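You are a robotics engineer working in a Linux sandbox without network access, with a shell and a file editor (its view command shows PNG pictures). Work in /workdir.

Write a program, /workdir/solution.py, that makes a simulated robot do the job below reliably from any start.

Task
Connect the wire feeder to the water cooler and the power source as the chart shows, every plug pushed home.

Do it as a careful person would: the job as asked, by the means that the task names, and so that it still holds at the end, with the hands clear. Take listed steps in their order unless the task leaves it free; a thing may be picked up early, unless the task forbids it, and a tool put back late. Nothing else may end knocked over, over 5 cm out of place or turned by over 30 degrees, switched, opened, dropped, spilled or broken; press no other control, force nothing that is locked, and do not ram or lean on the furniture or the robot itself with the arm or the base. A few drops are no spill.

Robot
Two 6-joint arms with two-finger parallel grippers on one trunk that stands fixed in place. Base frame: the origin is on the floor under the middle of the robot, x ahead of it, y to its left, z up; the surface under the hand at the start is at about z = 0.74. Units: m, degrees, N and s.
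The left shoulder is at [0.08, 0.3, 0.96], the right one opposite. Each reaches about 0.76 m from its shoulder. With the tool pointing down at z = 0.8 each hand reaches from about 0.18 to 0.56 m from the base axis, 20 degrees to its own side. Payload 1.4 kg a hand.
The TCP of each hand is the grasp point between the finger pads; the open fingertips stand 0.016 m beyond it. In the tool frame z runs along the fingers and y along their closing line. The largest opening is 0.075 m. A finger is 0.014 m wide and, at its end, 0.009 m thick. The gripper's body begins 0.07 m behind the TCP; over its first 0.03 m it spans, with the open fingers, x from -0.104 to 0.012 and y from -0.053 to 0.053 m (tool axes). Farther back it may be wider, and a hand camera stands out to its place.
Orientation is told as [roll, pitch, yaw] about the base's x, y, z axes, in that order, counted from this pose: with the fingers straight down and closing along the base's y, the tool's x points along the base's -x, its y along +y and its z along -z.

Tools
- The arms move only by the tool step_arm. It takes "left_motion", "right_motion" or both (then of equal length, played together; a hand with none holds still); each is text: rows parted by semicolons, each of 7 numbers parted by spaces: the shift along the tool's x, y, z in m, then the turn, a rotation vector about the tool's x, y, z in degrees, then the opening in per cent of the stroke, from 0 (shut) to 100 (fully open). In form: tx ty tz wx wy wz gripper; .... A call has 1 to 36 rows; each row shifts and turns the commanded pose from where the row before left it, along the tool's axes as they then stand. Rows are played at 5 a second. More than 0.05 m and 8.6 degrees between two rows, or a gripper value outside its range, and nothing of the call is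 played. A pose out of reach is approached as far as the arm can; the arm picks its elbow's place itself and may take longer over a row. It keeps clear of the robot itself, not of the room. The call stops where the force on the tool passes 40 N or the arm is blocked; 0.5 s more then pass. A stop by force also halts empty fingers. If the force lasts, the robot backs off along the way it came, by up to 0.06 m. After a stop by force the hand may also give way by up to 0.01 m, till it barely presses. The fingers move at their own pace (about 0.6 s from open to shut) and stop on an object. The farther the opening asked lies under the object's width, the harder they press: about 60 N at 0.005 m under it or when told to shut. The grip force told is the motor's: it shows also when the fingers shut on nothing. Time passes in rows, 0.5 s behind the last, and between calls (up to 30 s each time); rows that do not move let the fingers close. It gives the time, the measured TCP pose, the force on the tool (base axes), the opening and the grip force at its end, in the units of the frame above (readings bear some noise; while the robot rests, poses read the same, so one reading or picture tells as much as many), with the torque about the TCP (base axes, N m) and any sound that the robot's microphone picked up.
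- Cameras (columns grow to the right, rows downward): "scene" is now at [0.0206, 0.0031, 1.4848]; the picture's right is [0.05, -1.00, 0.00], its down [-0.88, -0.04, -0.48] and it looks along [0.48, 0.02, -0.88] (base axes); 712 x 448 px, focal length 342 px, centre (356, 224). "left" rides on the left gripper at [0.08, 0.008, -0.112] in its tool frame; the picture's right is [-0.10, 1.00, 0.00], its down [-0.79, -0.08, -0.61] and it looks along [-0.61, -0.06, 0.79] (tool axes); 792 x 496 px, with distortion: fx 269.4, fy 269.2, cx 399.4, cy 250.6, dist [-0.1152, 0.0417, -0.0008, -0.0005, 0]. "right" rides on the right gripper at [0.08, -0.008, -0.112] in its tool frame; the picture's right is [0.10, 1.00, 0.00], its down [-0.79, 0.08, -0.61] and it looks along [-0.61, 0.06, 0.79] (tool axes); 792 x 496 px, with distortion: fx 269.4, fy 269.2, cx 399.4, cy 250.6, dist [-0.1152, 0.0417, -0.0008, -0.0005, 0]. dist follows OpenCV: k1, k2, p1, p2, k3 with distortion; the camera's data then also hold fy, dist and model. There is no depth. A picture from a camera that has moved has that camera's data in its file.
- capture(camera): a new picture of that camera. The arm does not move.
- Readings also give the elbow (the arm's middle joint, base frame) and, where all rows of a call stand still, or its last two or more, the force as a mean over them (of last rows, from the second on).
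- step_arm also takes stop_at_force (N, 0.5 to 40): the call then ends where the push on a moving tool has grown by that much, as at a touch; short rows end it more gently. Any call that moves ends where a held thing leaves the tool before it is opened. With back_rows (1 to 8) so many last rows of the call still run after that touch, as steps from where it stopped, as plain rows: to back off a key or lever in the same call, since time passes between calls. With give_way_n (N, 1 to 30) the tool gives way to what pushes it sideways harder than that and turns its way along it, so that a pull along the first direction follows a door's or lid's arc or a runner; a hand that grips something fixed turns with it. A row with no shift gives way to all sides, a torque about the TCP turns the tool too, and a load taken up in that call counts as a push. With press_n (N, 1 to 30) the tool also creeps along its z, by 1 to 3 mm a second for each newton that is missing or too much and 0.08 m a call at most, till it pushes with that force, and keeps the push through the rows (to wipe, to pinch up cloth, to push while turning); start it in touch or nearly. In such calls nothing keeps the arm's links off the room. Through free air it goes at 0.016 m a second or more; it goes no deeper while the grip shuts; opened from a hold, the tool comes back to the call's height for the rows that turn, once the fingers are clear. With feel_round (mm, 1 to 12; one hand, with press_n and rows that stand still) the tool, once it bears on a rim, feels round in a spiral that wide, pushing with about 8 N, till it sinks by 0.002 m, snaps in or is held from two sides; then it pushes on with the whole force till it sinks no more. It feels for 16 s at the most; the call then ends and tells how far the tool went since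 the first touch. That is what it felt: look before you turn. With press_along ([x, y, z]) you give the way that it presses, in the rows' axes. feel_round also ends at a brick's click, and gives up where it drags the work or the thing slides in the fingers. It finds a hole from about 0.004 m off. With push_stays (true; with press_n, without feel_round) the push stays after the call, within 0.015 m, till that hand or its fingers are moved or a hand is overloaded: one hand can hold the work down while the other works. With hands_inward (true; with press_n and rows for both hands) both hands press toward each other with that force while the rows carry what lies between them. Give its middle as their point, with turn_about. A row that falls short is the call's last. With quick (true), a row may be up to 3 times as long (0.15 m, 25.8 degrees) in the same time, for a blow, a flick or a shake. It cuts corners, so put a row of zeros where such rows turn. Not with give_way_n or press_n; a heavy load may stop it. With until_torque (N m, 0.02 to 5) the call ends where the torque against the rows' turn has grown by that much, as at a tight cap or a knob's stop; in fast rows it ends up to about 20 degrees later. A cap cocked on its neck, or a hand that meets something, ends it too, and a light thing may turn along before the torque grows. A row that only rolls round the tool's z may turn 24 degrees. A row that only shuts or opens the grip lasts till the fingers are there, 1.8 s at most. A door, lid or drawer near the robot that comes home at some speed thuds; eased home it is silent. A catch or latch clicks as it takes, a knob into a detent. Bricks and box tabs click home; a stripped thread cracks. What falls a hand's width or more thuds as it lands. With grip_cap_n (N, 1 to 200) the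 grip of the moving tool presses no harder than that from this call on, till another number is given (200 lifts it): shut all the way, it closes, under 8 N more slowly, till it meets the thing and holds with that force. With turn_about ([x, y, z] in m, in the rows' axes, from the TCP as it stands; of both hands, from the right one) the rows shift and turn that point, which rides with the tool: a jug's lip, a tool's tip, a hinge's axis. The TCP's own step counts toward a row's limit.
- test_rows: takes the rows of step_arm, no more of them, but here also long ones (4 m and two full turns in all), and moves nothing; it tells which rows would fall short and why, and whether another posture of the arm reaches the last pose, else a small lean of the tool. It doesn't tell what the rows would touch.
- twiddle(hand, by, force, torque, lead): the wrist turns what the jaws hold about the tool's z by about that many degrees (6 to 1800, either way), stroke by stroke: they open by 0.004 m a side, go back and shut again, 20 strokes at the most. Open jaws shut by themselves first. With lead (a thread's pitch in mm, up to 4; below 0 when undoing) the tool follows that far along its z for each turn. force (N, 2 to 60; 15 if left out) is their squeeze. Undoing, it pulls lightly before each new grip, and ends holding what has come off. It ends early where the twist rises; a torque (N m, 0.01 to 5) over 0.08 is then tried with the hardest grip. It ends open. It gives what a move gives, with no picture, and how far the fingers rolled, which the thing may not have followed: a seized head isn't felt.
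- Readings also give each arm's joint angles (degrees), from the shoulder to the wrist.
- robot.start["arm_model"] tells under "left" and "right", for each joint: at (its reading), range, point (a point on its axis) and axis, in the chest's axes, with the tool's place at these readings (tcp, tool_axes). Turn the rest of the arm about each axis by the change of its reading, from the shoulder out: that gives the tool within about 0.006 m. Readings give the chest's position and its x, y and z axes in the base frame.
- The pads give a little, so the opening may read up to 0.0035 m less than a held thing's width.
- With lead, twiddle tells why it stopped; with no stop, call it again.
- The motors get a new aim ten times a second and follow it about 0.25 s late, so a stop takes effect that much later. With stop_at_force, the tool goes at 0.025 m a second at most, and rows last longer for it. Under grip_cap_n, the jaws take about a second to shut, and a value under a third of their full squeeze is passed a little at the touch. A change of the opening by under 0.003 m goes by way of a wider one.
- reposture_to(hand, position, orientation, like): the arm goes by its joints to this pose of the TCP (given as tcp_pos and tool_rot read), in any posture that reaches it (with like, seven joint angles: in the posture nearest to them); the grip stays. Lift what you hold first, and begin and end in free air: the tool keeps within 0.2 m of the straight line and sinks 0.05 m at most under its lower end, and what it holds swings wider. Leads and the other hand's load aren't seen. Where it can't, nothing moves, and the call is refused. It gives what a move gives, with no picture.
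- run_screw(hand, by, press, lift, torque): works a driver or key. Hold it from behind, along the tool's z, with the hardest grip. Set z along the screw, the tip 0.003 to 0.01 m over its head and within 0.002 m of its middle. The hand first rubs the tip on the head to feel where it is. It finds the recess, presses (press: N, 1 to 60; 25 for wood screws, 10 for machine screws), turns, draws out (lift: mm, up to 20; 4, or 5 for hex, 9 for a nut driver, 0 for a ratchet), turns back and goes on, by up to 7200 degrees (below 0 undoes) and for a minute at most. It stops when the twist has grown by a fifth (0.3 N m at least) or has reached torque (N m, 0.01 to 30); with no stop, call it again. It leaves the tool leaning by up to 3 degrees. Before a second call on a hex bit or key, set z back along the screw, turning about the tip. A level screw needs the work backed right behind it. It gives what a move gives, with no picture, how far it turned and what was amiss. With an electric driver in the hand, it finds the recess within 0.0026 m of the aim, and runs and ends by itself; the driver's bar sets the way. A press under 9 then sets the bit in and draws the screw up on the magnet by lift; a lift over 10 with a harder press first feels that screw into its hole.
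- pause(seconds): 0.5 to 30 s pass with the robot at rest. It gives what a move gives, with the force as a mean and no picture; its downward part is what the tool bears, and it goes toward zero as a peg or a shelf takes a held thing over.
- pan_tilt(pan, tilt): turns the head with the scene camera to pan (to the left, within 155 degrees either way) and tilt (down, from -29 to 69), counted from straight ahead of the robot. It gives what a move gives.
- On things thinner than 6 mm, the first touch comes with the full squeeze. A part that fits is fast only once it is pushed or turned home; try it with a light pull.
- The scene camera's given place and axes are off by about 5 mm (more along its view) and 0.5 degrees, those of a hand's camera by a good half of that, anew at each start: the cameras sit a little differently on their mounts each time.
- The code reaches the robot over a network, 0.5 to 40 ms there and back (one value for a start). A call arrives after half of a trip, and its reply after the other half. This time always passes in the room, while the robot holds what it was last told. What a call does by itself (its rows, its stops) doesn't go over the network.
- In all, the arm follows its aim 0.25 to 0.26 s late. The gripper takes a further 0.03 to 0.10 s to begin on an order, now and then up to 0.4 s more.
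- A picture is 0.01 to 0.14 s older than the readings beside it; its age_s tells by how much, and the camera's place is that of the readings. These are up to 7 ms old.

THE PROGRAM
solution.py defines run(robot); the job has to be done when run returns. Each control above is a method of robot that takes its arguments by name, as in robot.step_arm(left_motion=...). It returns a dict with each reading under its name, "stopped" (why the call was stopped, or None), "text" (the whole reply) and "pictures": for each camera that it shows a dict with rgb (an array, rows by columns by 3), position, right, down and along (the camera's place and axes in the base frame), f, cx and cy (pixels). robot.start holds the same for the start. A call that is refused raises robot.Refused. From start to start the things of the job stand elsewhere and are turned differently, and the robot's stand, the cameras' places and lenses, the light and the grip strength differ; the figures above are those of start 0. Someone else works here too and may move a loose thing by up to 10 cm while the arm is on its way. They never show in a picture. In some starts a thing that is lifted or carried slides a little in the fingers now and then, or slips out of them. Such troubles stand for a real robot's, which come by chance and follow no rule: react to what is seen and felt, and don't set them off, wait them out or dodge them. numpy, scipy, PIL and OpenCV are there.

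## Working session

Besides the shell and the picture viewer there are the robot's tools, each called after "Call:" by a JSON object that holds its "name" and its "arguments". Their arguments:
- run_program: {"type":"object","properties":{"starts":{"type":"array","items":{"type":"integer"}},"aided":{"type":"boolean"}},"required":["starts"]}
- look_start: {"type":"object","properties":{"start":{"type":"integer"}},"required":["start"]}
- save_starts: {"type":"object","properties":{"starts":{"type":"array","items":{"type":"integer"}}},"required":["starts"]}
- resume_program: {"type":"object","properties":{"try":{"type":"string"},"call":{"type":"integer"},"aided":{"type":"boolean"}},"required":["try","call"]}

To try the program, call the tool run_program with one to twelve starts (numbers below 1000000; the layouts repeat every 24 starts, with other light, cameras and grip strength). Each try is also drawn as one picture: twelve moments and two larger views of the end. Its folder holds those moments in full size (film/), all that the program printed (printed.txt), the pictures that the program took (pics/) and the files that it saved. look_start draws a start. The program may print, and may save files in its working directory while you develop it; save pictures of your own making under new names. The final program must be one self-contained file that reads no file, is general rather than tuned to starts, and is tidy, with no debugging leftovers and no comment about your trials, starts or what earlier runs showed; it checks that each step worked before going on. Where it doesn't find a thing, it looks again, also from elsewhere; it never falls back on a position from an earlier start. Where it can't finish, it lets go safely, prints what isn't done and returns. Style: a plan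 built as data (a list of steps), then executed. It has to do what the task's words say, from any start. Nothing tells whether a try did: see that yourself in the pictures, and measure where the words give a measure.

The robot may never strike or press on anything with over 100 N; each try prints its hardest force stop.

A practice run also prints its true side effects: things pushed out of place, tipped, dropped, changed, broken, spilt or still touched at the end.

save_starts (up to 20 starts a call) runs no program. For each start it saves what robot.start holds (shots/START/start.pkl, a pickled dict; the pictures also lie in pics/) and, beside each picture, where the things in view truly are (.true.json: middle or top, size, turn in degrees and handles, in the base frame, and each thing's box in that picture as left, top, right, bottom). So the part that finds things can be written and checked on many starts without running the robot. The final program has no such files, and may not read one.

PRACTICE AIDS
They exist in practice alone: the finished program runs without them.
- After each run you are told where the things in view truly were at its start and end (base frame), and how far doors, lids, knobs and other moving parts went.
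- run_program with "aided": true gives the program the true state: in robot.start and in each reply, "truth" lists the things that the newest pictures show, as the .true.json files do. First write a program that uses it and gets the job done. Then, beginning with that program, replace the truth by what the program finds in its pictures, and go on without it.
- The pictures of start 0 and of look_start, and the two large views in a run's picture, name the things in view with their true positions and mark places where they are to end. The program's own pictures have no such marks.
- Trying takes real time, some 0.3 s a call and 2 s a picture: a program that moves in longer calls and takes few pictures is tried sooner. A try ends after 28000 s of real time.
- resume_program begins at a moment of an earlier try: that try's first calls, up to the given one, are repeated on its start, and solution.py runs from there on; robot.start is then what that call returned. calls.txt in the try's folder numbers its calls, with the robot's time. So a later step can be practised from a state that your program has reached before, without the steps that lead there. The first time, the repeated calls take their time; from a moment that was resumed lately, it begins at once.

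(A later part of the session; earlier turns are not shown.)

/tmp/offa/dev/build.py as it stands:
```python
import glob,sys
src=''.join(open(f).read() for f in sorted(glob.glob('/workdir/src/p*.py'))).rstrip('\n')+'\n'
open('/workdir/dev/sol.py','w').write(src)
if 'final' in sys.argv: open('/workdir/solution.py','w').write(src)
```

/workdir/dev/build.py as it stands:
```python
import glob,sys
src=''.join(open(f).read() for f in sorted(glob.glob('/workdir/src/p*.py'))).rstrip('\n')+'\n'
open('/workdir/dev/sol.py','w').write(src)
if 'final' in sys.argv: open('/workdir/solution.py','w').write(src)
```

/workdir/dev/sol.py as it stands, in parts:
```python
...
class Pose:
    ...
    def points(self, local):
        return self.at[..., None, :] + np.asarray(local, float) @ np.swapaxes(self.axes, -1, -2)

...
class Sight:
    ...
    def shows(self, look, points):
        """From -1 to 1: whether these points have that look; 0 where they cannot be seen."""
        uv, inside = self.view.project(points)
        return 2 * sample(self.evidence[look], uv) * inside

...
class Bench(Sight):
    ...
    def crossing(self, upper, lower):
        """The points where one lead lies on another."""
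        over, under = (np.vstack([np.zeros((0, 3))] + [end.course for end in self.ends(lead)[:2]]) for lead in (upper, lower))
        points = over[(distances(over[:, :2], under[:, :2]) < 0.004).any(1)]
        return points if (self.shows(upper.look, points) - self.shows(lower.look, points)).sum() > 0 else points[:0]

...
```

```bash
cd /workdir; sed -n 1,300p src/p7*.py
```

```text
# ------------------------------------------------------------------------------ the job

STILL = level(0, 0, 0, 0)
MOVES, SEARCHES = 24, 2
STROKES = (7, 14)  # how often a plug feels for its socket, after a first look at it and after a second
FLEX = 0.0003  # how far an arm bends, unknown to its readings, for each newton
PUSHES = ((7, 0.0006), (13, 0.0015), (20, 0.003), (26, 0.003), (31, 0.003), (35, 0.003))  # newtons, and the depth they must reach
PULLS = (4, 10, 16, 21, 26, 30, 34, 37)
INWARD = np.array([MM, 0, 0])
WIGGLE = 2 * DEG * np.array([(1, 0), (0, 1), (-1, 0), (0, -1), (0, 0)])


class Push:
    """Feels for a socket with a held plug, and pushes it home. Places are those of its tip in the socket's frame."""

    def __init__(self, job, hold, mouth):
        self.job, self.body, self.side, self.mouth, self.plug = job, job.body, hold.side, mouth, hold.plug
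        self.deepest = hold.lead.pin + 0.006
        self.frame = level(*mouth.at, mouth.heading)
        self.likeliest = MM * np.array([0, 0.5 + 0.7 * SIDES[hold.side], 0])
        self.wind_up = np.zeros(3)
        self.lag = STILL

    @property
    def tip(self):
        return (self.frame.inverse() @ self.job.tool(self.side) @ self.plug).at

    @property
    def clicked(self):
        return "snap" in self.body.heard

    def tool_at(self, place, tilt=(0, 0)):
        return self.mouth.moved(self.frame.axes @ place).nudged([0, 0, 0, 0, *tilt]) @ self.plug.inverse()

    def command(self, place, force=0, tilt=(0, 0)):
        """What keeps the soft wrist at a place while the tip bears on with a force."""
        q = backward(self.side, self.job.as_read(self.side, self.tool_at(place + self.wind_up, tilt)))
        tips = forward(self.side, q + 1e-5 * np.vstack([np.zeros(6), np.eye(6)])).points([self.plug.at])[:, 0]
        torque = (tips[1:] - tips[0]) / 1e-5 @ self.mouth.ahead * force
        return forward(self.side, q + torque / JOINT_STIFFNESS) @ self.lag

    def play(self, *commands):
        self.body.play({self.side: commands}, pace=0.2)

    def run_up(self, place):
        """Draws back and comes slowly up to a place, so that the joints' friction always acts the same way."""
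        back = np.r_[place[0] - 0.005, self.tip[1:]]
        self.play(self.command(back), *(self.command(place - short * INWARD) for short in (8, 8, 6.5, 5, 3.5, 2, 1, 0)))
        self.wind_up += 0.7 * (place - self.tip)

    def find_rim(self):
        """Touches the socket beside its hole. Returns how deep that is."""
        beside = self.likeliest + [0, -0.007 * SIDES[self.side], 0.002]
        self.job.settle(self.side, self.tool_at(beside - 16 * INWARD))
        self.lag = self.body.read[self.side].inverse() @ self.body.aim[self.side]
        self.run_up(beside - 8 * INWARD)
        for depth in range(-5, 10, 2):
            self.play(self.command(beside + (depth - 1) * INWARD), self.command(beside + depth * INWARD))
            if self.tip[0] < (depth - 2.3) * MM:
                break
        force = PUSHES[0][0]
        self.play(self.command(self.tip + INWARD, force / 2), self.command(self.tip + 2 * INWARD, force))
        return self.tip[0] - FLEX * force

    def drive(self, rim):
        """Pushes ever harder, as long as the plug seems to be in the hole, till it clicks. Returns how deep it has gone."""
        entry = self.tip
        depth = entry[0] - rim
        for force, least in PUSHES:
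            last = -1
            while last + 0.001 < depth < self.deepest and not self.clicked:
                place = self.tip + 2 * INWARD + 0.25 * (entry - self.tip) * [0, 1, 1]
                rising = [self.command(place - INWARD, force - 3)] if last < 0 else []
                self.play(*rising, *(self.command(place, force, tilt) for tilt in (WIGGLE if force > 30 else WIGGLE[-1:])))
                last, depth = depth, self.tip[0] - FLEX * force - rim
            if depth < least:
                break
        return depth

    def pull(self, rim):
        """Pulls ever harder till the plug is out of the hole. Returns whether it is."""
        for force in PULLS:
            if self.tip[0] + FLEX * force > rim:
                self.play(self.command(self.tip - 3 * INWARD, -force), self.command(self.tip - 4 * INWARD, -force))
        return self.tip[0] < rim + 0.004

    def run(self, strokes):
        rim = self.find_rim()
        spots = MM * grid([0], np.arange(-10, 10.1, 0.5), np.arange(-10, 10.1, 0.5))
        across_fingers = (spots - self.likeliest) @ self.frame.axes.T @ self.mouth.axes
        chance = (1 + np.square(across_fingers / [1, 0.004, 0.0055]).sum(1)) ** -2
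        for _ in range(strokes):
            aim = spots[np.argmax(chance)] + [rim, 0, 0.0007]
            self.run_up(aim - 3 * INWARD)
            self.play(*(self.command(aim + depth * INWARD) for depth in (-2, -1, 0, 1)))
            touch = self.tip
            depth = self.drive(rim)
            if self.clicked:
                return self.play(self.command(np.r_[rim + depth, touch[1:]]))
            if depth > PUSHES[-1][1]:
                self.pull(rim)
                raise Setback("the plug did not click home")
            apart = np.square(spots - touch)[:, 1:].sum(1)
            chance *= 1 - 0.95 * np.exp(-apart / 0.002 ** 2)
            chance *= 1 - 0.5 * np.exp(-np.square(spots + [0, 0, 0.0007] - aim)[:, 1:].sum(1) / 0.001 ** 2)
            if depth > PUSHES[0][1]:
                chance *= 0.2 + np.exp(-apart / 0.003 ** 2)
        raise Setback("the plug did not find the socket")


class Job:
    def __init__(self, robot):
        self.robot = robot
        self.body = Body(robot)
        mounts = {side: self.body.read[side].inverse() @ View(side, robot.start["pictures"][side]).read for side in SIDES}
        self.calibration = Calibration(self.body.read, mounts)
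        self.drift = {side: STILL for side in SIDES}
        self.mounted = set()
        self.arms = []
        self.seated = []
        self.holds = {}
        self.tried = []
        self.misses = self.searches = self.snags = 0
        self.way_out = {}

    # --- seeing

    def view(self, camera, picture=None):
        """A picture with its pose, its looks and the robot marked in it."""
        view = View(camera, picture or self.robot.capture(camera=camera)["pictures"][camera])
        if camera in SIDES and camera not in self.mounted and self.body.opening[camera] > STROKE - 0.002:
            if self.calibration.fit_mount(view, STROKE):
                self.mounted.add(camera)
        view.pose = self.calibration.camera(view)
        for side in SIDES:
            if side == camera:
                view.mark_hand(self.calibration.mount[side], self.body.opening[side])
            else:
                centres, radii = self.balls(side)
                view.mark_balls(centres, radii + 0.008)
        view.mark_trunk()
        view.classify()
        return view

    def look(self, camera, picture=None, wide=False):
        """A picture that has also been used to correct the calibration."""
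        view = self.view(camera, picture)
        if camera == "scene" and not self.holds:
            self.calibration.find_machines(view)
        view.anchored = self.calibration.update(view, view.robot, wide)
        if camera in SIDES and not view.anchored:
            view.anchored = self.calibration.update(view, view.robot, wide=True)
        if camera in SIDES:
            self.drift[camera] = view.pose @ self.calibration.camera(view).inverse()
        return view

    def bench(self, camera):
        return Bench(self.look(camera), self.calibration, self.seated)

    def lookout(self, side, wanted):
        """The pose with room for an arm that comes nearest to the wanted (back, left, heading, lean) at the feeder."""
        places = grid(np.arange(0.1, 0.25, 0.03), np.arange(-0.48, 0.49, 0.04), wanted[2] + np.arange(-40, 41, 20) * DEG,
                      np.array([10, 28, 47]) * DEG)
        back, left, heading, lean = places.T
        spots = self.calibration.panel("feeder") @ level(-back, left, 0.11 - 0.06 * lean, heading)
        tools = Pose(spots.at, tool_axes(spots.heading, lean))
        gap = self.room(side).clearance_at(tools, STROKE)
        merit = np.minimum(gap, 0.035) - np.abs(places - wanted) @ [0.05, 0.02, 0.01, 0.01]
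        best = np.argmax(np.where(gap > 0.02, merit, -1))
        return (tools[best], merit[best]) if gap[best] > 0.02 else (None, -1)

    def benches(self):
        """The bench as the head sees it, then as a hand sees it toward the left and toward the right."""
        yield self.bench("scene")
        for way in SIDES.values():
            lookouts = {side: self.lookout(side, (0.17, -0.05 * way, 90 * DEG * way, 28 * DEG)) for side in self.arms}
            side = max(lookouts, key=lambda side: lookouts[side][1])
            if lookouts[side][0] is not None:
                self.go({side: lookouts[side][0]})
                bench = self.bench(side)
                self.park(side)
                yield bench

    # --- moving

    def joints(self, side):
        return self.calibration.true_joints(side, self.body.read[side])

    def balls(self, side):
        return self.calibration.balls(side, self.joints(side), self.body.opening[side])

    def tool(self, side):
        return self.drift[side] @ self.calibration.true_tool(side, self.body.read[side])

    def as_read(self, side, tool):
        return self.calibration.read_tool(side, self.drift[side].inverse() @ tool)

    def room(self, side, alone=False):
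        far = other(side)
        if alone:
            return Room(side, self.calibration, self.seated)
        return Room(side, self.calibration, self.seated, self.balls(far), self.hanging(far).at if list(self.holds) == [far] else -UP)

    def room_beside(self, side, far_tool):
        """An arm's room when the other arm's tool is at a pose."""
        far = other(side)
        return Room(side, self.calibration, self.seated, self.calibration.balls(far, self.calibration.joints(far, far_tool), 0.03))

    def anchor(self, colour):
        """Where the cable leaves the lead's seated plug, if there is one."""
        return next((socket_outlet(self.calibration, *end) for end in self.seated if end[0] == colour), None)

    def outlet(self, side):
        return self.holds[side].outlet(self.tool(side) @ self.holds[side].in_hand)

    def hanging(self, side):
        """Poses along the lead that hangs from this hand, down to the tip of its other plug."""
        return dangling(self.outlet(side), self.holds[side].hanging_length)

    @property
    def cable(self):
        """How much cable there is between the hands, or between one hand and the other plug."""
        return CABLE_LENGTH + sum(hold.cable - CABLE_LENGTH for hold in self.holds.values())

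    def go(self, goals, pace=1.0):
        """Takes one arm or both by a clear way to tool poses."""
        goal = np.array([self.calibration.joints(side, tool) for side, tool in goals.items()])
        if overstretched(goal).any():
            raise Setback("a place is out of reach")
        movers = [Mover(self.room(side, alone=len(goals) == 2), max(self.body.opening[side], self.body.grip[side]),
                        self.holds[side].load if side in self.holds else np.zeros((0, 3))) for side in goals]
        ties = []
        for side in set(goals) & set(self.holds):
            ties = [self.anchor(self.holds[side].colour), *(self.outlet(far) for far in self.holds if far not in goals)]
        ties = [tie.points([(STIFF_END, 0, 0)])[0] for tie in ties if tie]
        route = Router(movers, ties, tether_length(self.cable)).route(np.array([self.joints(side) for side in goals]), goal)
        self.drift.update({side: STILL for side in goals})
        self.body.move({side: forward(side, self.calibration.read_joints(side, route[:, i])) for i, side in enumerate(goals)},
                       pace=pace, rest=1)
        for side in goals:
            if np.linalg.norm(self.body.read[side].at - self.body.aim[side].at) > 0.025 + 0.015 * len(goals):
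                raise Setback(f"the {side} arm fell short")

    def glide(self, side, *tools, pace=0.5, **options):
        self.body.move({side: [self.as_read(side, tool) for tool in tools]}, pace=pace, **options)

    def settle(self, side, tool, within=0.0007):
        """Glides to a pose, and makes up for what the soft joints leave short."""
        for _ in range(3):
            self.glide(side, tool, rest=1)
            if not within < np.linalg.norm(self.tool(side).at - tool.at) < 0.008:
                break

    def park(self, side):
        missing = PARKED - self.calibration.read_joints(side, self.joints(side))
        if np.abs(missing).max() > 6 * DEG:
            self.go({side: self.calibration.tool(side, self.joints(side) + missing)})

    # --- choosing what to take

    def open_machines(self, colour):
        return [machine for machine, _ in CHART[colour] if (colour, machine) not in self.seated]

    def holds_in_view(self, bench, colour):
        lead = LEADS[colour]
        ends = bench.ends(lead)
        if len(ends) < 2:
            ends += [lost for lost in bench.lost_ends(lead) if all(np.linalg.norm(lost.plug.at - end.plug.at) > 0.2 for end in ends)]
        return [hold for end in ends[:2] for side in self.arms for hold in moving_holds(self.room(side), colour, end)]

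    def worth(self, hold):
        """A hold's merit, less something if it is like one that has been tried, if its plug is in doubt or if it is the other arm's end."""
        alike = sum(side == hold.side and np.linalg.norm(at - hold.spine.at) < 0.025 for side, at in self.tried)
        inward = max(-SIDES[hold.side] * hold.spine.ahead @ self.calibration.panel("feeder").axes[:, 1], 0)
        return hold.merit - 0.008 * alike * (1 + alike) - (alike > 2) - 0.04 * max(0.5 - hold.sighting.match, 0) - 0.008 * inward

    def choose_hold(self, colour):
        """The best hold on a lead that lies on the bench; or None. While no plug of it can be had, the hands look too."""
        best = None
        for bench in self.benches():
            holds = [hold for hold in self.holds_in_view(bench, colour) if self.worth(hold) > -0.3]
            best = max(filter(None, [best, *holds]), key=self.worth, default=None)
            if best and best.sighting.match > 0:
                break
        return best

    # --- handling leads

    def aim_again(self, hold):
        """The hold, corrected sideways by a look from close behind."""
        bench, lead = self.bench(hold.side), hold.lead
        if hold.behind > lead.length:
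            spine, match = bench.cable_near(lead, hold.spine)
        else:
            plug, match = bench.plug_near(lead, hold.sighting.plug)
            spine = plug @ hold.sighting.plug.inverse() @ hold.spine
        if match > PLUG_MATCH:
            spine = spine.moved((spine.inverse() @ hold.spine).at[0] * spine.ahead)
            if room_to_grasp(self.room(hold.side), hold.tools_at(spine), hold.radius) > -0.001:
                return replace(hold, spine=spine)
```

```bash
cd /workdir; sed -n 301,600p src/p7*.py
```

```text
        if bench.shows("wood", hold.spine.points(grid(np.linspace(-0.015, 0.015, 7), [0], [0]))).mean() > 0:
            raise Setback("it is not where it was seen")
        return hold

    def touch_down(self, side, tool, above):
        """Lowers the tool to a pose, or till it bears on something."""
        self.way_out[side] = above
        self.glide(side, tool.toward(above, 0.85), tool.toward(above, 0.55), rest=1)
        with suppress(Snag):
            self.glide(side, tool, pace=0.1, stop_at_force=15)

    def close_on(self, hold, plug):
        """Shuts the fingers on a lead whose plug is at this pose, and notes how it then lies between them."""
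        self.body.set_grip(hold.side, 0)
        width = self.body.opening[hold.side]
        if not -0.0045 < width - 2 * hold.radius < 0.002:
            raise Setback("the fingers did not close on it alone")
        plug = self.tool(hold.side).inverse() @ plug
        plug = Pose(plug.at * [1, 0, 1], spin(1, np.arctan2(plug.ahead[0], plug.ahead[2]) - np.pi / 2))
        self.holds[hold.side] = replace(hold, plug=plug, width=width)
        self.misses = self.snags = 0

    def pick_up(self, colour):
        hold = self.choose_hold(colour)
        if not hold:
            self.searches += 1
            raise Setback(f"the {colour} lead is not in view and in reach")
        side = hold.side
        self.tried.append((side, hold.spine.at))
        self.body.grip[side] = open_for(hold.radius)
        self.go({side: hold.tools_at(hold.spine)[1]})
        hold = self.aim_again(hold)
        self.touch_down(side, *hold.tools_at(hold.spine))
        self.close_on(hold, hold.spine @ level(hold.behind, 0, 0, 0))
        self.back_away()

    def put_down(self, hold):
        """Lays a held end on the bench: right there if the lead's other plug is seated, else out to the side."""
        side, room = hold.side, self.room(hold.side)
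        wanted = self.tool(side) @ hold.in_hand
        if not self.anchor(hold.colour):
            wanted = station(self.calibration, side) @ level(-hold.behind, 0, 0, 0)
        tool, above = hold.tools_at(*place_to_lay(room, self.bench("scene"), hold, wanted))
        hanging = self.outlet(side).at[2] > TABLE + hold.cable
        for pose in [*(lowering_poses(room, hold, self.outlet(side), above) if hanging else ()), above]:
            self.go({side: pose}, pace=0.5)
        self.touch_down(side, tool.toward(above, 0.04), above)
        del self.holds[side]

    def hoist(self, hold):
        """Lifts a lead by its held end till it hangs free. What lies on it slides off, and so does the cable if it lies on the hand."""
        room, outlet = self.room(hold.side), self.outlet(hold.side)
        spot = hanging_spot(self.room(other(hold.side), alone=True), hold.lead, self.misses)
        self.misses += 1
        if hold.ready:
            first = shedding_pose(room, hold, outlet, spot, np.copysign(1, outlet.axes[2, 1]) * (-1) ** self.misses)
        else:
            first = outlet.at[2] < TABLE + hold.cable and leaving_pose(room, hold, outlet, spot)
        for tool in filter(None, (first, hoisting_pose(room, hold, spot))):
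            self.go({hold.side: tool}, pace=0.5)

    def spread(self):
        """Brings both hands to where the lead sags between them, high over the bench."""
        self.go({side: spread_pose(self.room(side, alone=True), hold, self.cable) for side, hold in self.holds.items()})

    def let_go(self, hold):
        """Of two held ends, lets this one hang from the other."""
        side, keeper = hold.side, self.holds[other(hold.side)]
        self.spread()
        high = hoisting_pose(self.room(keeper.side, alone=True), keeper, hanging_spot(self.room(side, alone=True), hold.lead, 0))
        low = releasing_pose(self.room_beside(side, high), hold, keeper.outlet(high @ keeper.in_hand), self.cable, self.joints(side))
        self.go({keeper.side: high, side: low})
        del self.holds[side]
        self.body.set_grip(side, STROKE)
        self.glide(side, low.moved(0.07 * (low @ hold.in_hand).axes[:, 2]))

    def watch_hanging(self, side, lead, expected):
        """Finds a hanging plug, and waits till it has stopped swinging."""
        last, seen = np.zeros(2), expected
        for _ in range(10):
            sight = Sight(self.view(side))
            seen, match = find_hanging(sight, lead, Pose(seen.at, expected.axes), 0.07)
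            if match < 2 * PLUG_MATCH:
                seen, match = max((seen, match), find_hanging(sight, lead, expected, 0.15), key=lambda fit: fit[1])
            if match < PLUG_MATCH:
                raise Setback("the plug does not hang where it should")
            pixel = sight.view.project(seen.at - lead.length / 2 * seen.ahead)[0]
            if np.linalg.norm(pixel - last) < 2.5:
                return seen
            last = pixel
            self.body.wait(1.5)
        raise Setback("the plug keeps swinging")

    def reach_for_hanging(self, far):
        """Brings the free hand up to the plug that hangs from this hold. One that a kink keeps aside is brought over first."""
        side, lead = other(far.side), far.lead
        self.body.grip[side] = STROKE
        expected = facing(self.room(side), lead, self.hanging(far.side)[-1])
        self.go({side: taking_poses(lead, expected)[0]})
        seen = self.watch_hanging(side, lead, expected)
        if far.ready and self.misses < 2 and seen.at[2] > expected.at[2] + 0.05:
            raise Setback("the cable lies on the hand that holds it")
        if np.linalg.norm(seen.at - expected.at) > 0.05:
            outlet = self.outlet(far.side)
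            self.go({far.side: shifted_pose(self.room(far.side), far, outlet, expected.at - seen.at)}, pace=0.3)
            seen = self.watch_hanging(side, lead, expected.moved(seen.at - expected.at + self.outlet(far.side).at - outlet.at))
        plug = facing(self.room(side), lead, seen)
        if plug.axes[:, 2] @ seen.axes[:, 2] < np.cos(25 * DEG):
            self.go({side: taking_poses(lead, plug)[0]})
        return plug

    def take_hanging(self, far):
        """Takes the plug that hangs from the other hand's hold, ready for its socket, after a look at it from three sides."""
        side, lead, sights = other(far.side), far.lead, []
        plug = self.reach_for_hanging(far)
        self.way_out[side], *lookouts, _ = taking_poses(lead, plug)
        for tool in lookouts:
            self.glide(side, tool, pace=0.7, rest=1)
            sights.append(Sight(self.look(side)))
        plug, cable, match = fit_hanging(sights, lead, plug, 0.025)
        if match < 2 * PLUG_MATCH:
            raise Setback("the plug does not hang still")
        self.settle(side, taking_poses(lead, eased(self.room(side), lead, clear_of_cable(lead, plug, cable)))[-1])
        self.close_on(ready_hold(side, far.colour), plug)
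        far.cable -= np.clip((plug.at - self.hanging(far.side).at[-1])[2] - 0.02, 0, 0.1)

    def mouth(self, hold):
        """The socket for a held plug, rolled to suit the hand."""
        room = Room(hold.side, self.calibration, [end for end in self.seated if end != (hold.colour, hold.machine)])
        return plugging_pose(room, hold.lead, self.calibration.socket(hold.machine, hold.colour), hold.plug)

    def plug_in(self, hold):
        """Takes a held plug to its socket, with the other end following if that is held too, and pushes it home."""
        side, partner, mouth = hold.side, self.holds.get(other(hold.side)), self.mouth(hold)
        panel = self.calibration.panel(hold.machine)
        toward_middle = np.copysign(1, (panel.at - mouth.at) @ panel.axes[:, 1] + 0.01 * SIDES[side]) * panel.axes[:, 1]
        beside_label = (0.047 if hold.colour == "black" else 0.038) * toward_middle
        goals = {side: mouth.moved(0.004 * UP - 0.028 * mouth.ahead + beside_label) @ hold.plug.inverse()}
        if partner:
            goals[partner.side] = following_pose(self.room_beside(partner.side, goals[side]), partner,
                                                 socket_outlet(self.calibration, hold.colour, hold.machine))
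            self.spread()
        self.go(goals)
        seen = held_plug(self.look(side), hold.lead, self.tool(side) @ hold.plug)
        hold.plug = self.tool(side).inverse() @ seen
        if abs(self.body.opening[side] - hold.width) > 0.002 or askew(hold.lead, hold.plug):
            hold.ready = False
            raise Setback("the plug has slid in the fingers")
        hold.pushes += 1
        hold.ready = hold.pushes < len(STROKES)
        self.way_out[side] = self.mouth(hold).moved(-0.028 * mouth.ahead) @ hold.plug.inverse()
        self.glide(side, self.way_out[side], rest=1)
        self.look(side)
        mouth = self.mouth(hold)
        Push(self, hold, mouth).run(STROKES[hold.pushes - 1])
        self.seated.append((hold.colour, hold.machine))
        del self.holds[side]
        self.way_out[side] = self.tool(side).moved(0.035 * mouth.axes[:, 2] - 0.02 * mouth.ahead)

    def unplug(self, colour):
        """Draws a lead's only seated plug out again, so that the other one can be taken afresh."""
        side = next(side for side in SIDES if (colour, machine_for(colour, side)) in self.seated)
        hold, partner = replace(ready_hold(side, colour), plug=nominal_plug(LEADS[colour])), self.holds.get(other(side))

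        def poses():
            mouth = self.mouth(hold)
            plug = mouth.moved(hold.lead.pin * mouth.ahead)
            return mouth, plug, plug.moved(0.04 * mouth.axes[:, 2] - 0.02 * mouth.ahead) @ hold.plug.inverse()

        above = poses()[2]
        if partner:
            self.go({partner.side: following_pose(self.room_beside(partner.side, above), partner, self.anchor(colour))})
        self.body.grip[side] = open_for(hold.radius)
        self.go({side: above})
        self.look(side)
        mouth, plug, self.way_out[side] = poses()
        self.settle(side, plug @ hold.plug.inverse())
        self.close_on(hold, plug)
        if not Push(self, self.holds[side], mouth).pull(0):
            del self.holds[side]
            raise Setback("the plug does not come out")
        self.seated.remove((colour, hold.machine))
        self.way_out[side] = mouth.moved(-0.03 * mouth.ahead) @ self.holds[side].plug.inverse()

    def back_away(self):
        while self.way_out:
            self.glide(*self.way_out.popitem())

    def check_holds(self):
        """Notes what has slid in the fingers or out of them."""
        for side, hold in list(self.holds.items()):
            width = self.body.opening[side]
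            if width < 0.004 or self.snags > 2:
                print(f"The {hold.colour} lead {'is caught' if self.snags > 2 else 'has slipped'}, and the {side} hand gives it up.")
                del self.holds[side]
            elif abs(width - hold.width) > 0.002:
                hold.ready = False

    def free_hands(self):
        """Opens, backs away and parks each hand that has nothing to hold, in spite of setbacks."""
        for _ in range(3):
            try:
                self.check_holds()
                free = [side for side in SIDES if side not in self.holds]
                for side in free:
                    if self.body.grip[side] == 0:
                        self.body.set_grip(side, min(STROKE, self.body.opening[side] + 0.015))
                self.back_away()
                for side in free:
                    self.park(side)
                return
            except Setback as setback:
                print(f"Freeing the hands: {setback}")

    def attempt(self, action, *details):
        try:
            action(*details)
        except (Setback, ValueError) as setback:
            print(f"Setback: {setback}")
            self.snags += isinstance(setback, Snag)
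        self.free_hands()

    def next_move(self, colour):
        """Does the next thing toward seating a lead. Both plugs are taken ready first, so that neither end falls off the bench."""
        holds = sorted(self.holds.values(), key=lambda hold: (hold.ready, hold.machine != "feeder"))
        if len(holds) == len(self.open_machines(colour)) and holds[0].ready:
            self.plug_in(holds[0])
        elif self.anchor(colour):
            self.unplug(colour)
        elif not holds:
            self.pick_up(colour)
        elif len(holds) == 2:
            self.let_go(holds[0])
            self.take_hanging(holds[1])
        elif self.misses > 3:
            self.put_down(holds[0])
        else:
            self.hoist(holds[0])
            self.take_hanging(holds[0])

    def lay_all_down(self):
        for side in 2 * list(self.holds):
            if side in self.holds:
                self.attempt(self.let_go if len(self.holds) == 2 else self.put_down, self.holds[side])
        self.holds.clear()
        self.free_hands()

    def look_close(self, side):
        tool, _ = self.lookout(side, (0.1, 0.12 * SIDES[side], 0, 47 * DEG))
        if tool:
            self.go({side: tool})
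            if self.look(side, wide=True).anchored and side not in self.arms:
                self.arms.append(side)

    # --- the steps

    def get_bearings(self):
        """Finds the machines, and the errors of the cameras and of the arms."""
        pictures = self.robot.start["pictures"]
        self.look("scene", pictures["scene"])
        self.arms = [side for side in SIDES if self.look(side, pictures[side], wide=True).anchored]
        self.free_hands()
        self.look("scene")
        for side in SIDES:
            self.attempt(self.look_close, side)

    def lay_out(self, colour):
        """Lays one end of a lead out to the side, where it stays in reach when the other leads hang over the bench."""
        self.tried = []
        for _ in range(0 if self.anchor(colour) else 3):
            if not self.holds:
                self.attempt(self.pick_up, colour)
        self.lay_all_down()

    def connect(self, colour):
        """Brings this lead's plugs into their sockets, unless they sit there."""
        self.tried, self.searches = [], 0
        for _ in range(MOVES):
            if self.searches < SEARCHES and self.open_machines(colour):
                self.attempt(self.next_move, colour)
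        self.lay_all_down()

    def report(self):
        for colour, ends in CHART.items():
            for machine in self.open_machines(colour):
                print(f"Not done: the {colour} lead is not in {dict(ends)[machine]} of the {machine}.")


def make_plan():
    """The leads go in from right to left, and lower sockets before the ones over them. A second round makes good what is missing."""
    right, left = [("connect", colour) for colour in ("black", "green", "grey")], [("connect", "blue"), ("connect", "red")]
    return [("get_bearings",), *right, ("lay_out", "red"), *left, *right, *left, ("report",)]


def run(robot):
    job = Job(robot)
    for action, *details in make_plan():
        getattr(job, action)(*details)
```

```bash
cd /workdir; cat dev/rid.py; cat dev/off.py; cat dev/stub.py; sed -n 1,200p dev/harness.py
```

```text
import sys,pickle; sys.path.insert(0,'/workdir/dev')
from sol import *
for n in map(int,sys.argv[1:]):
    class R: pass
    r=R(); r.start=pickle.load(open(f'/workdir/shots/{n}/start.pkl','rb')); job=Job(r); b=Bench(job.look('scene',r.start['pictures']['scene']),job.calibration)
    out=[]
    for u in LEADS:
        for l in LEADS:
            if u!=l:
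                x=b.crossing(LEADS[u],LEADS[l])
                if len(x): p=job.calibration.front.inverse().points(x).mean(0); out.append(f'{u}>{l} {-p[0]*100:.0f}/{p[1]*100:.0f} n{len(x)}')
    print(n,[len(b.ends(l)) for l in LEADS.values()],*out,sep=' | ',flush=True)
"""offline: the whole job with ideal arms and a follow-the-leader rope. off.py [-v] starts"""
import sys; sys.path.insert(0,'/workdir/dev')
from e1 import *
import sol, harness as H, pickle, time, re
V='-v' in sys.argv; HO='-h' in sys.argv
STEP=0.01
class FB:
    def __init__(s,W): s.W=W; s.im={}; s.found={}
    def plugs(s,lead):
        c=[k for k in LEADS if LEADS[k] is lead][0]; return [(s.W.plug(c,e),0.7) for e in (0,1) if (c,e) not in s.W.fixed]
    def sighting(s,lead,plug,match):
        c=[k for k in LEADS if LEADS[k] is lead][0]; r=s.W.rope[c]
        if np.linalg.norm(r[0]-plug.at[:2])>0.01: r=r[::-1]
        on=np.arange(lead.pin+0.014,lead.length-0.004,0.008); behind=np.r_[on,lead.length+SPINE_STEP*np.arange(1,37)]
        S=np.arange(len(r))*STEP; f=lambda b:np.stack([np.interp(b,S,r[:,0]),np.interp(b,S,r[:,1])],-1)
        p=f(behind); d=f(behind-0.01)-f(behind+0.01)
        p[:len(on)]=plug.at[:2]-on[:,None]*plug.ahead[:2]; d[:len(on)]=plug.ahead[:2]
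        return Sighting(plug,match,level(p[:,0],p[:,1],TABLE+np.where(behind<lead.length,lead.radius,lead.cable_radius),np.arctan2(d[:,1],d[:,0])),behind,np.ones(len(behind),bool),s)
    def lost_ends(s,lead): return []
    def shows(s,look,points):
        if look not in s.im:
            im=-np.ones((1000,1000),np.float32)
            for c in LEADS:
                if LEADS[c].look==look: cv2.polylines(im,[np.rint(s.W.rope[c]*500+[200,500]).astype(np.int32)],False,1.0,5)
            s.im[look]=im
        return sample(s.im[look],points[...,:2]*500+[200,500])
    clutter=Bench.clutter; ends=Bench.ends
class World:
    def __init__(s,n,job):
        T={}
        for cam in('scene','left','right'):
            for t in truth(n,cam): T[(t['name'],tuple(np.round(t.get('centre',[0]),2)))]=t
        F=job.calibration.panel('feeder'); s.rope={}; s.fixed={}
        for c,l in LEADS.items():
            ps=sorted([np.array(k[1][:2]) for k in T if k[0]==c+' plug'],key=lambda p:-p@F.axes[:2,1])
            if len(ps)<2: ps=[ps[0]+0.52*F.axes[:2,1],ps[0]]
            m=(ps[0]+ps[-1])/2; d=unit(ps[-1]-ps[0]); N=round((CABLE_LENGTH+2*l.length)/STEP)+1
            s.rope[c]=m+(np.arange(N)-(N-1)/2)[:,None]*STEP*d
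    def fine(s,c): r=s.rope[c]; return np.vstack([r,(r[1:]+r[:-1])/2])
    def plug(s,c,e):
        r=s.rope[c][::1-2*e]; d=r[0]-r[6]; return level(*r[0],TABLE+LEADS[c].radius,np.arctan2(d[1],d[0]))
    def drag(s,c,e,spine,behind):
        r=s.rope[c][::1-2*e]; k=max(round(behind/STEP)+3,9)
        r[:k]=spine.at[:2]+(behind-np.arange(k)*STEP)[:,None]*unit(spine.ahead[:2])
        if (c,1-e) in s.fixed:
            a,b=r[k-1].copy(),r[-9].copy(); ta=unit(r[k-1]-r[k-2]); tb=unit(r[-8]-r[-9]); t=np.linspace(0,1,len(r)-9-k+2)[:,None]; L=len(t)*STEP*1.1
            r[k-1:-8]=(2*t**3-3*t**2+1)*a+(t**3-2*t**2+t)*L*ta+(3*t**2-2*t**3)*b+(t**3-t**2)*L*tb
        else:
            for i in range(k,len(r)): r[i]=r[i-1]+STEP*unit(unit(r[i]-r[i-1])+0.15*unit(r[i-1]-r[i-2]))
class Out(list):
    def append(s,x):
        if V: print(f'[{time.process_time():.0f}]',x,end=', ',flush=True)
        else: list.append(s,x)
def run(n):
    class R: Refused=Exception
    r=R(); r.start=pickle.load(open(f'/workdir/shots/{n}/start.pkl','rb')); job=Job(r); H.JOB[0]=job; job.arms=list(SIDES)
    job.look('scene',r.start['pictures']['scene']); st=true_state(n); job.calibration.state[:9]=np.where(st!=0,st,job.calibration.state[:9]); W=World(n,job); out=Out(); B=job.body; rows=[0]
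    for s in SIDES: B.read[s]=forward(s,PARKED)
    def play(paths,**k):
        if HO and len(paths)==2 and len(job.holds)==2:
            import hk
            x=None; o={s:[] for s in SIDES}
            for i,poses in enumerate(zip(*paths.values())):
                T={s:job.calibration.true_tool(s,p) for s,p in zip(paths,poses)}
                p,x=hk.rod(*[job.holds[s].outlet(T[s]@job.holds[s].in_hand) for s in SIDES],job.cable,x)
                for s,pp in zip(SIDES,(p,p[::-1])):
                    q=hk.passing(job.holds[s],T[s],pp)
                    if q and i%2==0: o[s].append('%d,%d'%q)
            for s in SIDES:
                if o[s]: print('\n      ',s[0],*o[s],end=' ')
        for poses in zip(*paths.values()):
            rows[0]+=1
            for s,p in zip(paths,poses): B.read[s]=B.aim[s]=p
    B.play=play; cur=[None]
    def grip(s,o): B.grip[s]=o; B.opening[s]=o or 2*cur[0].radius-0.002
    B.set_grip=grip
    co=job.close_on
    def close(h,p): cur[0]=h; co(h,p); W.rope[h.colour]=W.rope[h.colour]*0+[2,2]+np.arange(len(W.rope[h.colour]))[:,None]*[0.01,0]
    job.close_on=close
    job.look=lambda *a,**k:None; job.watch_hanging=lambda s,l,p:p; job.view=lambda s:None; sol.Sight=lambda v:None; sol.held_plug=lambda v,l,p:p
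    sol.fit_hanging=lambda sights,lead,plug,doubt:(plug,plug@level(-lead.length,0,0,0),0.7)
    job.bench=lambda cam:FB(W)
    def aim(h): out.append(H.hs(h).split(' match')[0] if V else H.hs(h)[:2]); return h
    job.aim_again=aim
    def push(p,strokes): job.glide(p.side,p.tool_at(job.holds[p.side].lead.pin*INWARD/MM)); out.append('IN')
    Push.run=push
    go=job.go
    def go2(goals,**k):
        r0=rows[0]; t=time.process_time()
        try: go(goals)
        finally:
            if V and set(goals)&set(job.holds): out.append('>'+' '.join(H.ts(s,t) for s,t in goals.items())+f' #{rows[0]-r0}')
    job.go=go2
    pd=job.put_down
    def pd2(h):
        out.append('down'); pd(h); sp=job.tool(h.side)@h.in_hand; r=W.rope[h.colour]
        r[:]=sp.at[:2]+(h.behind-np.arange(len(r))*STEP)[:,None]*sp.ahead[:2]
    job.put_down=pd2
    for name in ('hoist','let_go','take_hanging'):
        def mk(name,f):
            def g(h): out.append(name[:4]); f(h)
            return g
        setattr(job,name,mk(name,getattr(job,name)))
    sol.MOVES=8; sol.print=lambda *a:out.append('!!'+a[0][-30:])
    t=time.process_time()
    for a,*d in make_plan()[1:3 if HO else 7]:
        out.append(('\n  ' if V else '| ')+d[0])
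        getattr(job,a)(*d)
    print(n,len(job.seated),f'{time.process_time()-t:.0f}s rows {rows[0]}',(', ' if V else ' ').join(out),flush=True)
for n in sys.argv[1:]:
    if n[0]!='-': run(int(n))
import sys; sys.path.insert(0,'/workdir/dev')
import harness
def run(robot): harness.run(robot,1,2700)
"""dev harness: logs calls, snapshots the job; solution.py sets options and calls run"""
import sys,pickle,time,copy,functools,traceback,io,builtins
sys.path.insert(0,'/workdir/dev')
import sol; from sol import *
np.set_printoptions(precision=4,suppress=True,linewidth=200)
class Proxy:
    def __init__(s,robot,n=0):
        s.r=robot; s.start=robot.start; s.Refused=robot.Refused; s.n=n; s.log=[]; s.last=robot.start; s.truth=robot.start.get('truth')
    def __getattr__(s,name):
        if name.startswith('__'): raise AttributeError(name)
        def call(**kw):
            r=getattr(s.r,name)(**kw); s.n+=1
            if 'time_s' in r: s.last=r
            if 'truth' in r and name=='capture': s.truth=r['truth']
            s.log.append((s.n,name,kw,{k:v for k,v in r.items() if k!='pictures'}))
            for l in r['text'].split('\n'):
                if l and not l.startswith(('left_','right_','time_s','chest','head','truth','left joints','right joints','picture','stops so')) and name!='capture': say('   |',l[:120])
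            return r
        return call
P=None; LOG=[None]; FAIL=[]
def say(*a):
    if LOG[0] is None: LOG[0]=open('log.txt','w')
    print(f'[{P.n} {P.last["time_s"]:.0f}s]',*a,file=LOG[0],flush=True)
def told(*a): say('!!',*a); FAIL.append(a)
class Pk(pickle.Pickler):
    def persistent_id(s,o):
        if o is P: return 'robot'
        if isinstance(o,(Bench,View)): return 'none'
class Un(pickle.Unpickler):
    def persistent_load(s,i): return P if i=='robot' else None
def snap(job,tag,extra=None):
    with open(f'snap_{P.n:03d}_{tag}.pkl','wb') as f: Pk(f).dump((job,extra))
def load(f): return Un(open(f,'rb')).load()
def wrap(cls,name,before=None,after=None):
    f=getattr(cls,name)
    def g(self,*a,**k):
        if before: before(self,*a,**k)
        r=f(self,*a,**k)
        if after: after(self,r,*a,**k)
        return r
    setattr(cls,name,g)
def tplug(colour,near):
    c=[t for t in (P.truth or []) if t['name']==colour+' plug' and 'centre' in t]
    return min(c,key=lambda t:np.linalg.norm(np.array(t['centre'])-near)) if c else None
def cmp(colour,plug):
    c=plug.at-plug.ahead*LEADS[colour].length/2; t=tplug(colour,c)
    return '' if t is None else "T(%.0f %.1f %.1f)"%tuple((np.array(t['centre'])-c)@plug.axes*1e3)+f" tilt {t['tilt']}"
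def fr(p):
    q=JOB[0].calibration.panel('feeder').inverse()@p; return f'{-q.at[0]*100:.0f}/{q.at[1]*100:+.0f}@{q.heading/DEG:.0f}'
def hs(h): return f"{h.side[0].upper()} {fr(h.spine)} s{h.behind*1e3:.0f}{' flip' if h.flip else ''} l{h.lean/DEG:.0f} r{h.roll/DEG:.0f} m{h.merit*1e3:.0f} match {h.sighting.match:.2f}"
def ts(side,tool):
    j=JOB[0]; p=tool@j.holds[side].in_hand; return f'{side[0].upper()} {fr(p)} h{(p.at[2]-TABLE)*100:.0f}'+(f' dip{-np.arcsin(np.clip(p.ahead[2],-1,1))/DEG:.0f}' if abs(p.ahead[2])>0.1 else '')+(f' r{np.arctan2(p.axes[2,1],p.axes[2,2])/DEG:.0f}' if abs(p.axes[2,1])>0.1 else '')
VERB=[0]
def hooks():
    sol.print=told
    wrap(Job,'choose_hold',after=lambda j,h,*a:h or say('nohold')); wrap(Job,'choose_hold',after=lambda j,h,*a:h and say('hold',hs(h),cmp(h.colour,h.sighting.plug)))
    wrap(Job,'aim_again',after=lambda j,h,h0:(AIM.__setitem__(0,h),say('aimed' if h is not h0 else 'BLIND',np.round((h0.spine.inverse()@h.spine).at[:2]*1e3,1),f'{(h.spine.heading-h0.spine.heading)/DEG:.1f}',cmp(h.colour,h.spine@level(h.behind,0,0,0)) if h.ready else '')))
    def grip(b,r,side,o):
        if o==0 and not AIM[0]: say('shut',b.opening[side])
        if o==0 and AIM[0]:
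            j=JOB[0]; h=AIM[0]; t=h.tools_at(h.spine)[0]; e=t.inverse()@j.tool(side); say('shut',b.opening[side],'F',b.force[side],'tool err',np.round((j.tool(side).at-t.at)@h.spine.axes*1e3,1),np.round(turn_vector(e.axes)/DEG,1))
    wrap(Body,'set_grip',after=grip)
    def lk(j,v,cam,*a,**k):
        if cam!='scene':
            d=j.drift[cam]; t=j.calibration.true_tool(cam,j.body.read[cam])
            if VERB[0]>1 or not v.anchored: say('look',cam,v.anchored,'drift',np.round(((d@t).at-t.at)*1e3,1),np.round(turn_vector(d.axes)/DEG,2),np.round(j.calibration.state[Calibration.SLOTS[cam]][:6]/DEG,1))
        elif not v.anchored: say('look scene',v.anchored)
        snap(j,'look',(cam,v.pose))
    wrap(Job,'look',after=lk)
    def ph(p):
        j=p.job; side,mouth,held=p.side,p.mouth,p.plug; h=j.holds[side]; snap(j,'push',(side,h.lead,mouth,held)); PUSH[:]=[side,mouth,held]; say('push',side[0].upper()+h.machine[0],'roll',round(np.arcsin(mouth.axes[2,1])/DEG),'held',np.round((nominal_plug(h.lead).inverse()@held).at*1e3,1),cmp(h.colour,j.tool(side)@held))
    def done(*a):
        if TIPS: say('   tips',''.join(TIPS))
        PUSH.clear(); TIPS.clear()
    wrap(Push,'run',before=lambda p,*a:ph(p),after=done); wrap(Push,'find_rim',after=lambda p,r:TIPS.append(' rim %.1f'%(r*1e3))); wrap(Push,'drive',before=lambda p,r:TIPS.append(' [%.1f %.1f %.1f:'%((p.tip[0]-r)*1e3,*p.tip[1:]*1e3)),after=lambda p,d,r:TIPS.append(' =%.1f]'%(d*1e3)))
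    def pl(b,r,paths,*a,**k):
        if PUSH and TIPS and TIPS[-1][-1] in ':)':
            side=PUSH[0]; TIPS.append('(%.1f %.1f %.1f %.0fN)'%(*((JOB[0].tool(side)@PUSH[2]).at-PUSH[1].at)@spin(2,PUSH[1].heading)*1e3,-b.force[side]@PUSH[1].ahead))
    wrap(Body,'play',after=pl)
    wrap(Job,'free_hands',before=done)
    def go(j,goals,**k):
        if set(goals)&set(j.holds): say('carry',' '.join(ts(s,t) for s,t in goals.items()))
    wrap(Job,'go',before=go)
    wrap(Job,'put_down',before=lambda j,h:say('down',h.side[0].upper()))
    wrap(Job,'hoist',before=lambda j,h:say('hoist',h.side[0].upper()))
    wrap(Job,'let_go',before=lambda j,h:say('letgo',h.side[0].upper()))
    wrap(Job,'take_hanging',before=lambda j,h:(AIM.__setitem__(0,None),say('take',other(h.side)[0].upper())),after=lambda j,r,h:say('taken',j.body.opening[other(h.side)],np.round((nominal_plug(h.lead).inverse()@j.holds[other(h.side)].plug).at*1e3,1)))
    wrap(Job,'view',after=lambda j,v,*a,**k:(setattr(v,'n',P.n),setattr(v,'raw',v.pose)))
    orise=sol.held_plug
    def ro(view,lead,plug):
        p=orise(view,lead,plug); d=plug.inverse()@p; r=d.at[2]; colour=[c for c in LEADS if LEADS[c] is lead][0]; say('rise %.1f/%.0f'%(r*1e3,d.ahead[2]/DEG),cmp(colour,p),'est %.0f'%(90+p.ahead[2]/DEG)); pickle.dump((colour,plug,view.pose,view.camera,JOB[0].calibration.mount,JOB[0].body.opening,r,tplug(colour,plug.at)),open(f'rise_{P.n:03d}.pkl','wb')); return p
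    sol.held_plug=ro
    wrap(Job,'unplug',before=lambda j,c:(AIM.__setitem__(0,None),say('unplug')))
    def pb(p,rim): PUSH[:]=[p.side,p.mouth,p.plug]; TIPS.append(' pull:')
    wrap(Push,'pull',before=pb)
    wrap(Job,'reach_for_hanging',after=lambda j,r,h:say('hangs',np.round((r.at-j.hanging(h.side).at[-1])*100)))
    ofit=sol.fit_hanging
    def fh(sights,lead,guess,doubt):
        plug,cab,m=ofit(sights,lead,guess,doubt); colour=[c for c in LEADS if LEADS[c] is lead][0]; d=guess.inverse()@plug; mid=level(-lead.length/2,0,0,0)
        say('fit',len(sights),'m%.2f'%m,'moved',np.round((mid.inverse()@d@mid).at*1e3,1),np.round(turn_vector(d.axes)[1:]/DEG,1),'tilt %.1f'%(np.arccos(-plug.ahead[2])/DEG),'b%.1f'%(-(plug.inverse()@cab).ahead[2]/DEG),''.join(str(getattr(s.view,'anchored',''))[:1] for s in sights),cmp(colour,plug))
        pickle.dump((colour,guess,plug,sights[-1].view.pose,sights[-1].view.camera,JOB[0].calibration.mount,JOB[0].tool(sights[-1].view.camera),[(s.view.n,s.view.pose,s.view.raw,getattr(s.view,'anchored',None)) for s in sights]),open(f'fit_{P.n:03d}.pkl','wb')); return plug,cab,m
    sol.fit_hanging=fh
    wrap(Job,'get_bearings',after=lambda j,r:say('arms',j.arms,'mounted',j.mounted))
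    def cn(j,colour):
        if sum(c==colour for c,_ in j.seated)<2: say('==',colour,f'real {time.time()-T0:.0f}')
    def ch(j,colour):
        snap(j,'step',colour)
        if time.time()-T0>LIMIT[0]: raise TimeoutError
    wrap(Job,'next_move',before=ch)
    def att(j,action,*a):
        def g(*a):
            try: action(*a)
            except ValueError: traceback.print_exc(file=LOG[0]); raise
        return oatt(j,g,*a)
    oatt=Job.attempt; Job.attempt=att
    wrap(Job,'connect',before=cn); wrap(Job,'lay_out',before=cn)
    wrap(Job,'__init__',after=lambda j,*a:JOB.__setitem__(0,j))
AIM=[None]
JOB=[None];TIPS=[];PUSH=[];T0=time.time();LIMIT=[1e9]
def start(robot,resume=None,verbose=0):
    global P
    VERB[0]=verbose; hooks()
    P=Proxy(robot,int(resume.split('snap_')[1].split('_')[0]) if resume else 0)
    if resume: JOB[0],extra=load(resume); return JOB[0],extra
    return None,None
def judge(job):
    P.capture(camera='scene'); out=[]
    for colour,lead in LEADS.items():
        for m,_ in CHART[colour]:
            s=job.calibration.socket(m,colour); c=s.at+s.ahead*(lead.pin-lead.length/2); t=tplug(colour,c)
            e=None if t is None else (np.array(t['centre'])-c)@s.axes*1e3
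            ok=e is not None and np.abs(e).max()<5; say('end',colour,m,(colour,m) in job.seated,None if e is None else e.round(1))
            if not ok or (colour,m) not in job.seated: out.append(colour+'/'+m[0])
    return out
def run(robot,verbose=1,limit=1200):
    LIMIT[0]=limit; start(robot,None,verbose)
    try: sol.run(P)
    except TimeoutError: print('TIMEOUT')
    except Exception: traceback.print_exc(file=LOG[0]); print(traceback.format_exc()[-400:])
    finally:
        miss=judge(JOB[0]) if P.truth else '?'; print('seated',len(JOB[0].seated),'missing',miss,'setbacks',len(FAIL),f'real {time.time()-T0:.0f} cpu {time.process_time():.0f}'); finish()
def finish(): pickle.dump(P.log,open('log.pkl','wb'))
```

```bash
cd /workdir; python3 - <<'E'
import sys; sys.path.insert(0,'dev'); from ed import Ed
e=Ed('p4')
e.sub("""        return points if (self.shows(upper.look, points) - self.shows(lower.look, points)).sum() > 0 else points[:0]""","""        on_top = len(points) and (self.shows(upper.look, points) - self.shows(lower.look, points)).sum() > 0
        return points if on_top else points[:0]""")
E
python3 dev/build.py; cd dev; (timeout 500 python3 rid.py $(seq 0 11) > /tmp/r1.txt 2>&1 & timeout 500 python3 rid.py $(seq 12 23) > /tmp/r2.txt 2>&1; wait); cat /tmp/r1.txt /tmp/r2.txt
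```

```text
0 | [2, 1, 2, 2, 0]
1 | [1, 2, 2, 2, 2]
2 | [2, 2, 2, 1, 2]
3 | [2, 2, 1, 2, 2] | blue>red 12/14 n7 | red>grey 17/1 n10 | green>blue 15/23 n13 | green>red 13/12 n3
4 | [2, 2, 2, 2, 2] | blue>green 4/4 n17
5 | [2, 2, 2, 1, 2] | blue>green 5/6 n12
6 | [1, 2, 1, 2, 2] | grey>blue 1/4 n7 | grey>red 13/-12 n8 | grey>green 3/2 n11
7 | [2, 2, 2, 2, 2]
8 | [1, 2, 2, 2, 2] | green>red 14/-9 n11 | green>grey 14/-9 n8 | grey>red 13/-8 n20
9 | [1, 2, 1, 2, 2]
10 | [2, 2, 2, 2, 2] | blue>green 8/-14 n18 | red>grey 18/2 n15 | red>black 25/-13 n11
11 | [1, 2, 2, 2, 2] | red>green 8/-14 n9
12 | [2, 1, 2, 2, 1] | blue>green 3/-4 n7 | black>grey 23/-2 n6
13 | [0, 2, 1, 2, 2]
14 | [1, 2, 1, 2, 2]
15 | [2, 2, 2, 2, 2] | blue>red 7/12 n15
16 | [2, 2, 1, 2, 2] | red>grey 18/8 n13
17 | [1, 2, 2, 2, 2]
18 | [1, 2, 1, 2, 2]
19 | [2, 2, 2, 2, 2]
20 | [1, 2, 2, 2, 2]
21 | [2, 2, 1, 2, 2] | green>blue 3/-0 n8
22 | [1, 2, 2, 1, 1] | red>green 10/-17 n36 | grey>red 11/0 n5 | black>blue 1/-9 n6 | black>red 12/6 n4 | black>green 8/2 n4 | black>grey 10/5 n3
23 | [2, 2, 2, 2, 2]
```

```bash
cd /workdir/dev; cat allscene.py; python3 allscene.py 3 10 12 16 22 0
```

```text
import cv2,numpy as np,sys
T=[]
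for n in sys.argv[1:]:
    im=cv2.imread(f'/workdir/shots/{n}/pics/000_scene.png')[120:330,130:560]; im=cv2.resize(im,None,fx=1.4,fy=1.4,interpolation=cv2.INTER_CUBIC); cv2.putText(im,n,(5,22),0,0.7,(0,255,255),2); T.append(im)
while len(T)%3: T.append(0*T[0])
cv2.imwrite('g.png',np.vstack([np.hstack(T[i:i+3]) for i in range(0,len(T),3)]))
```

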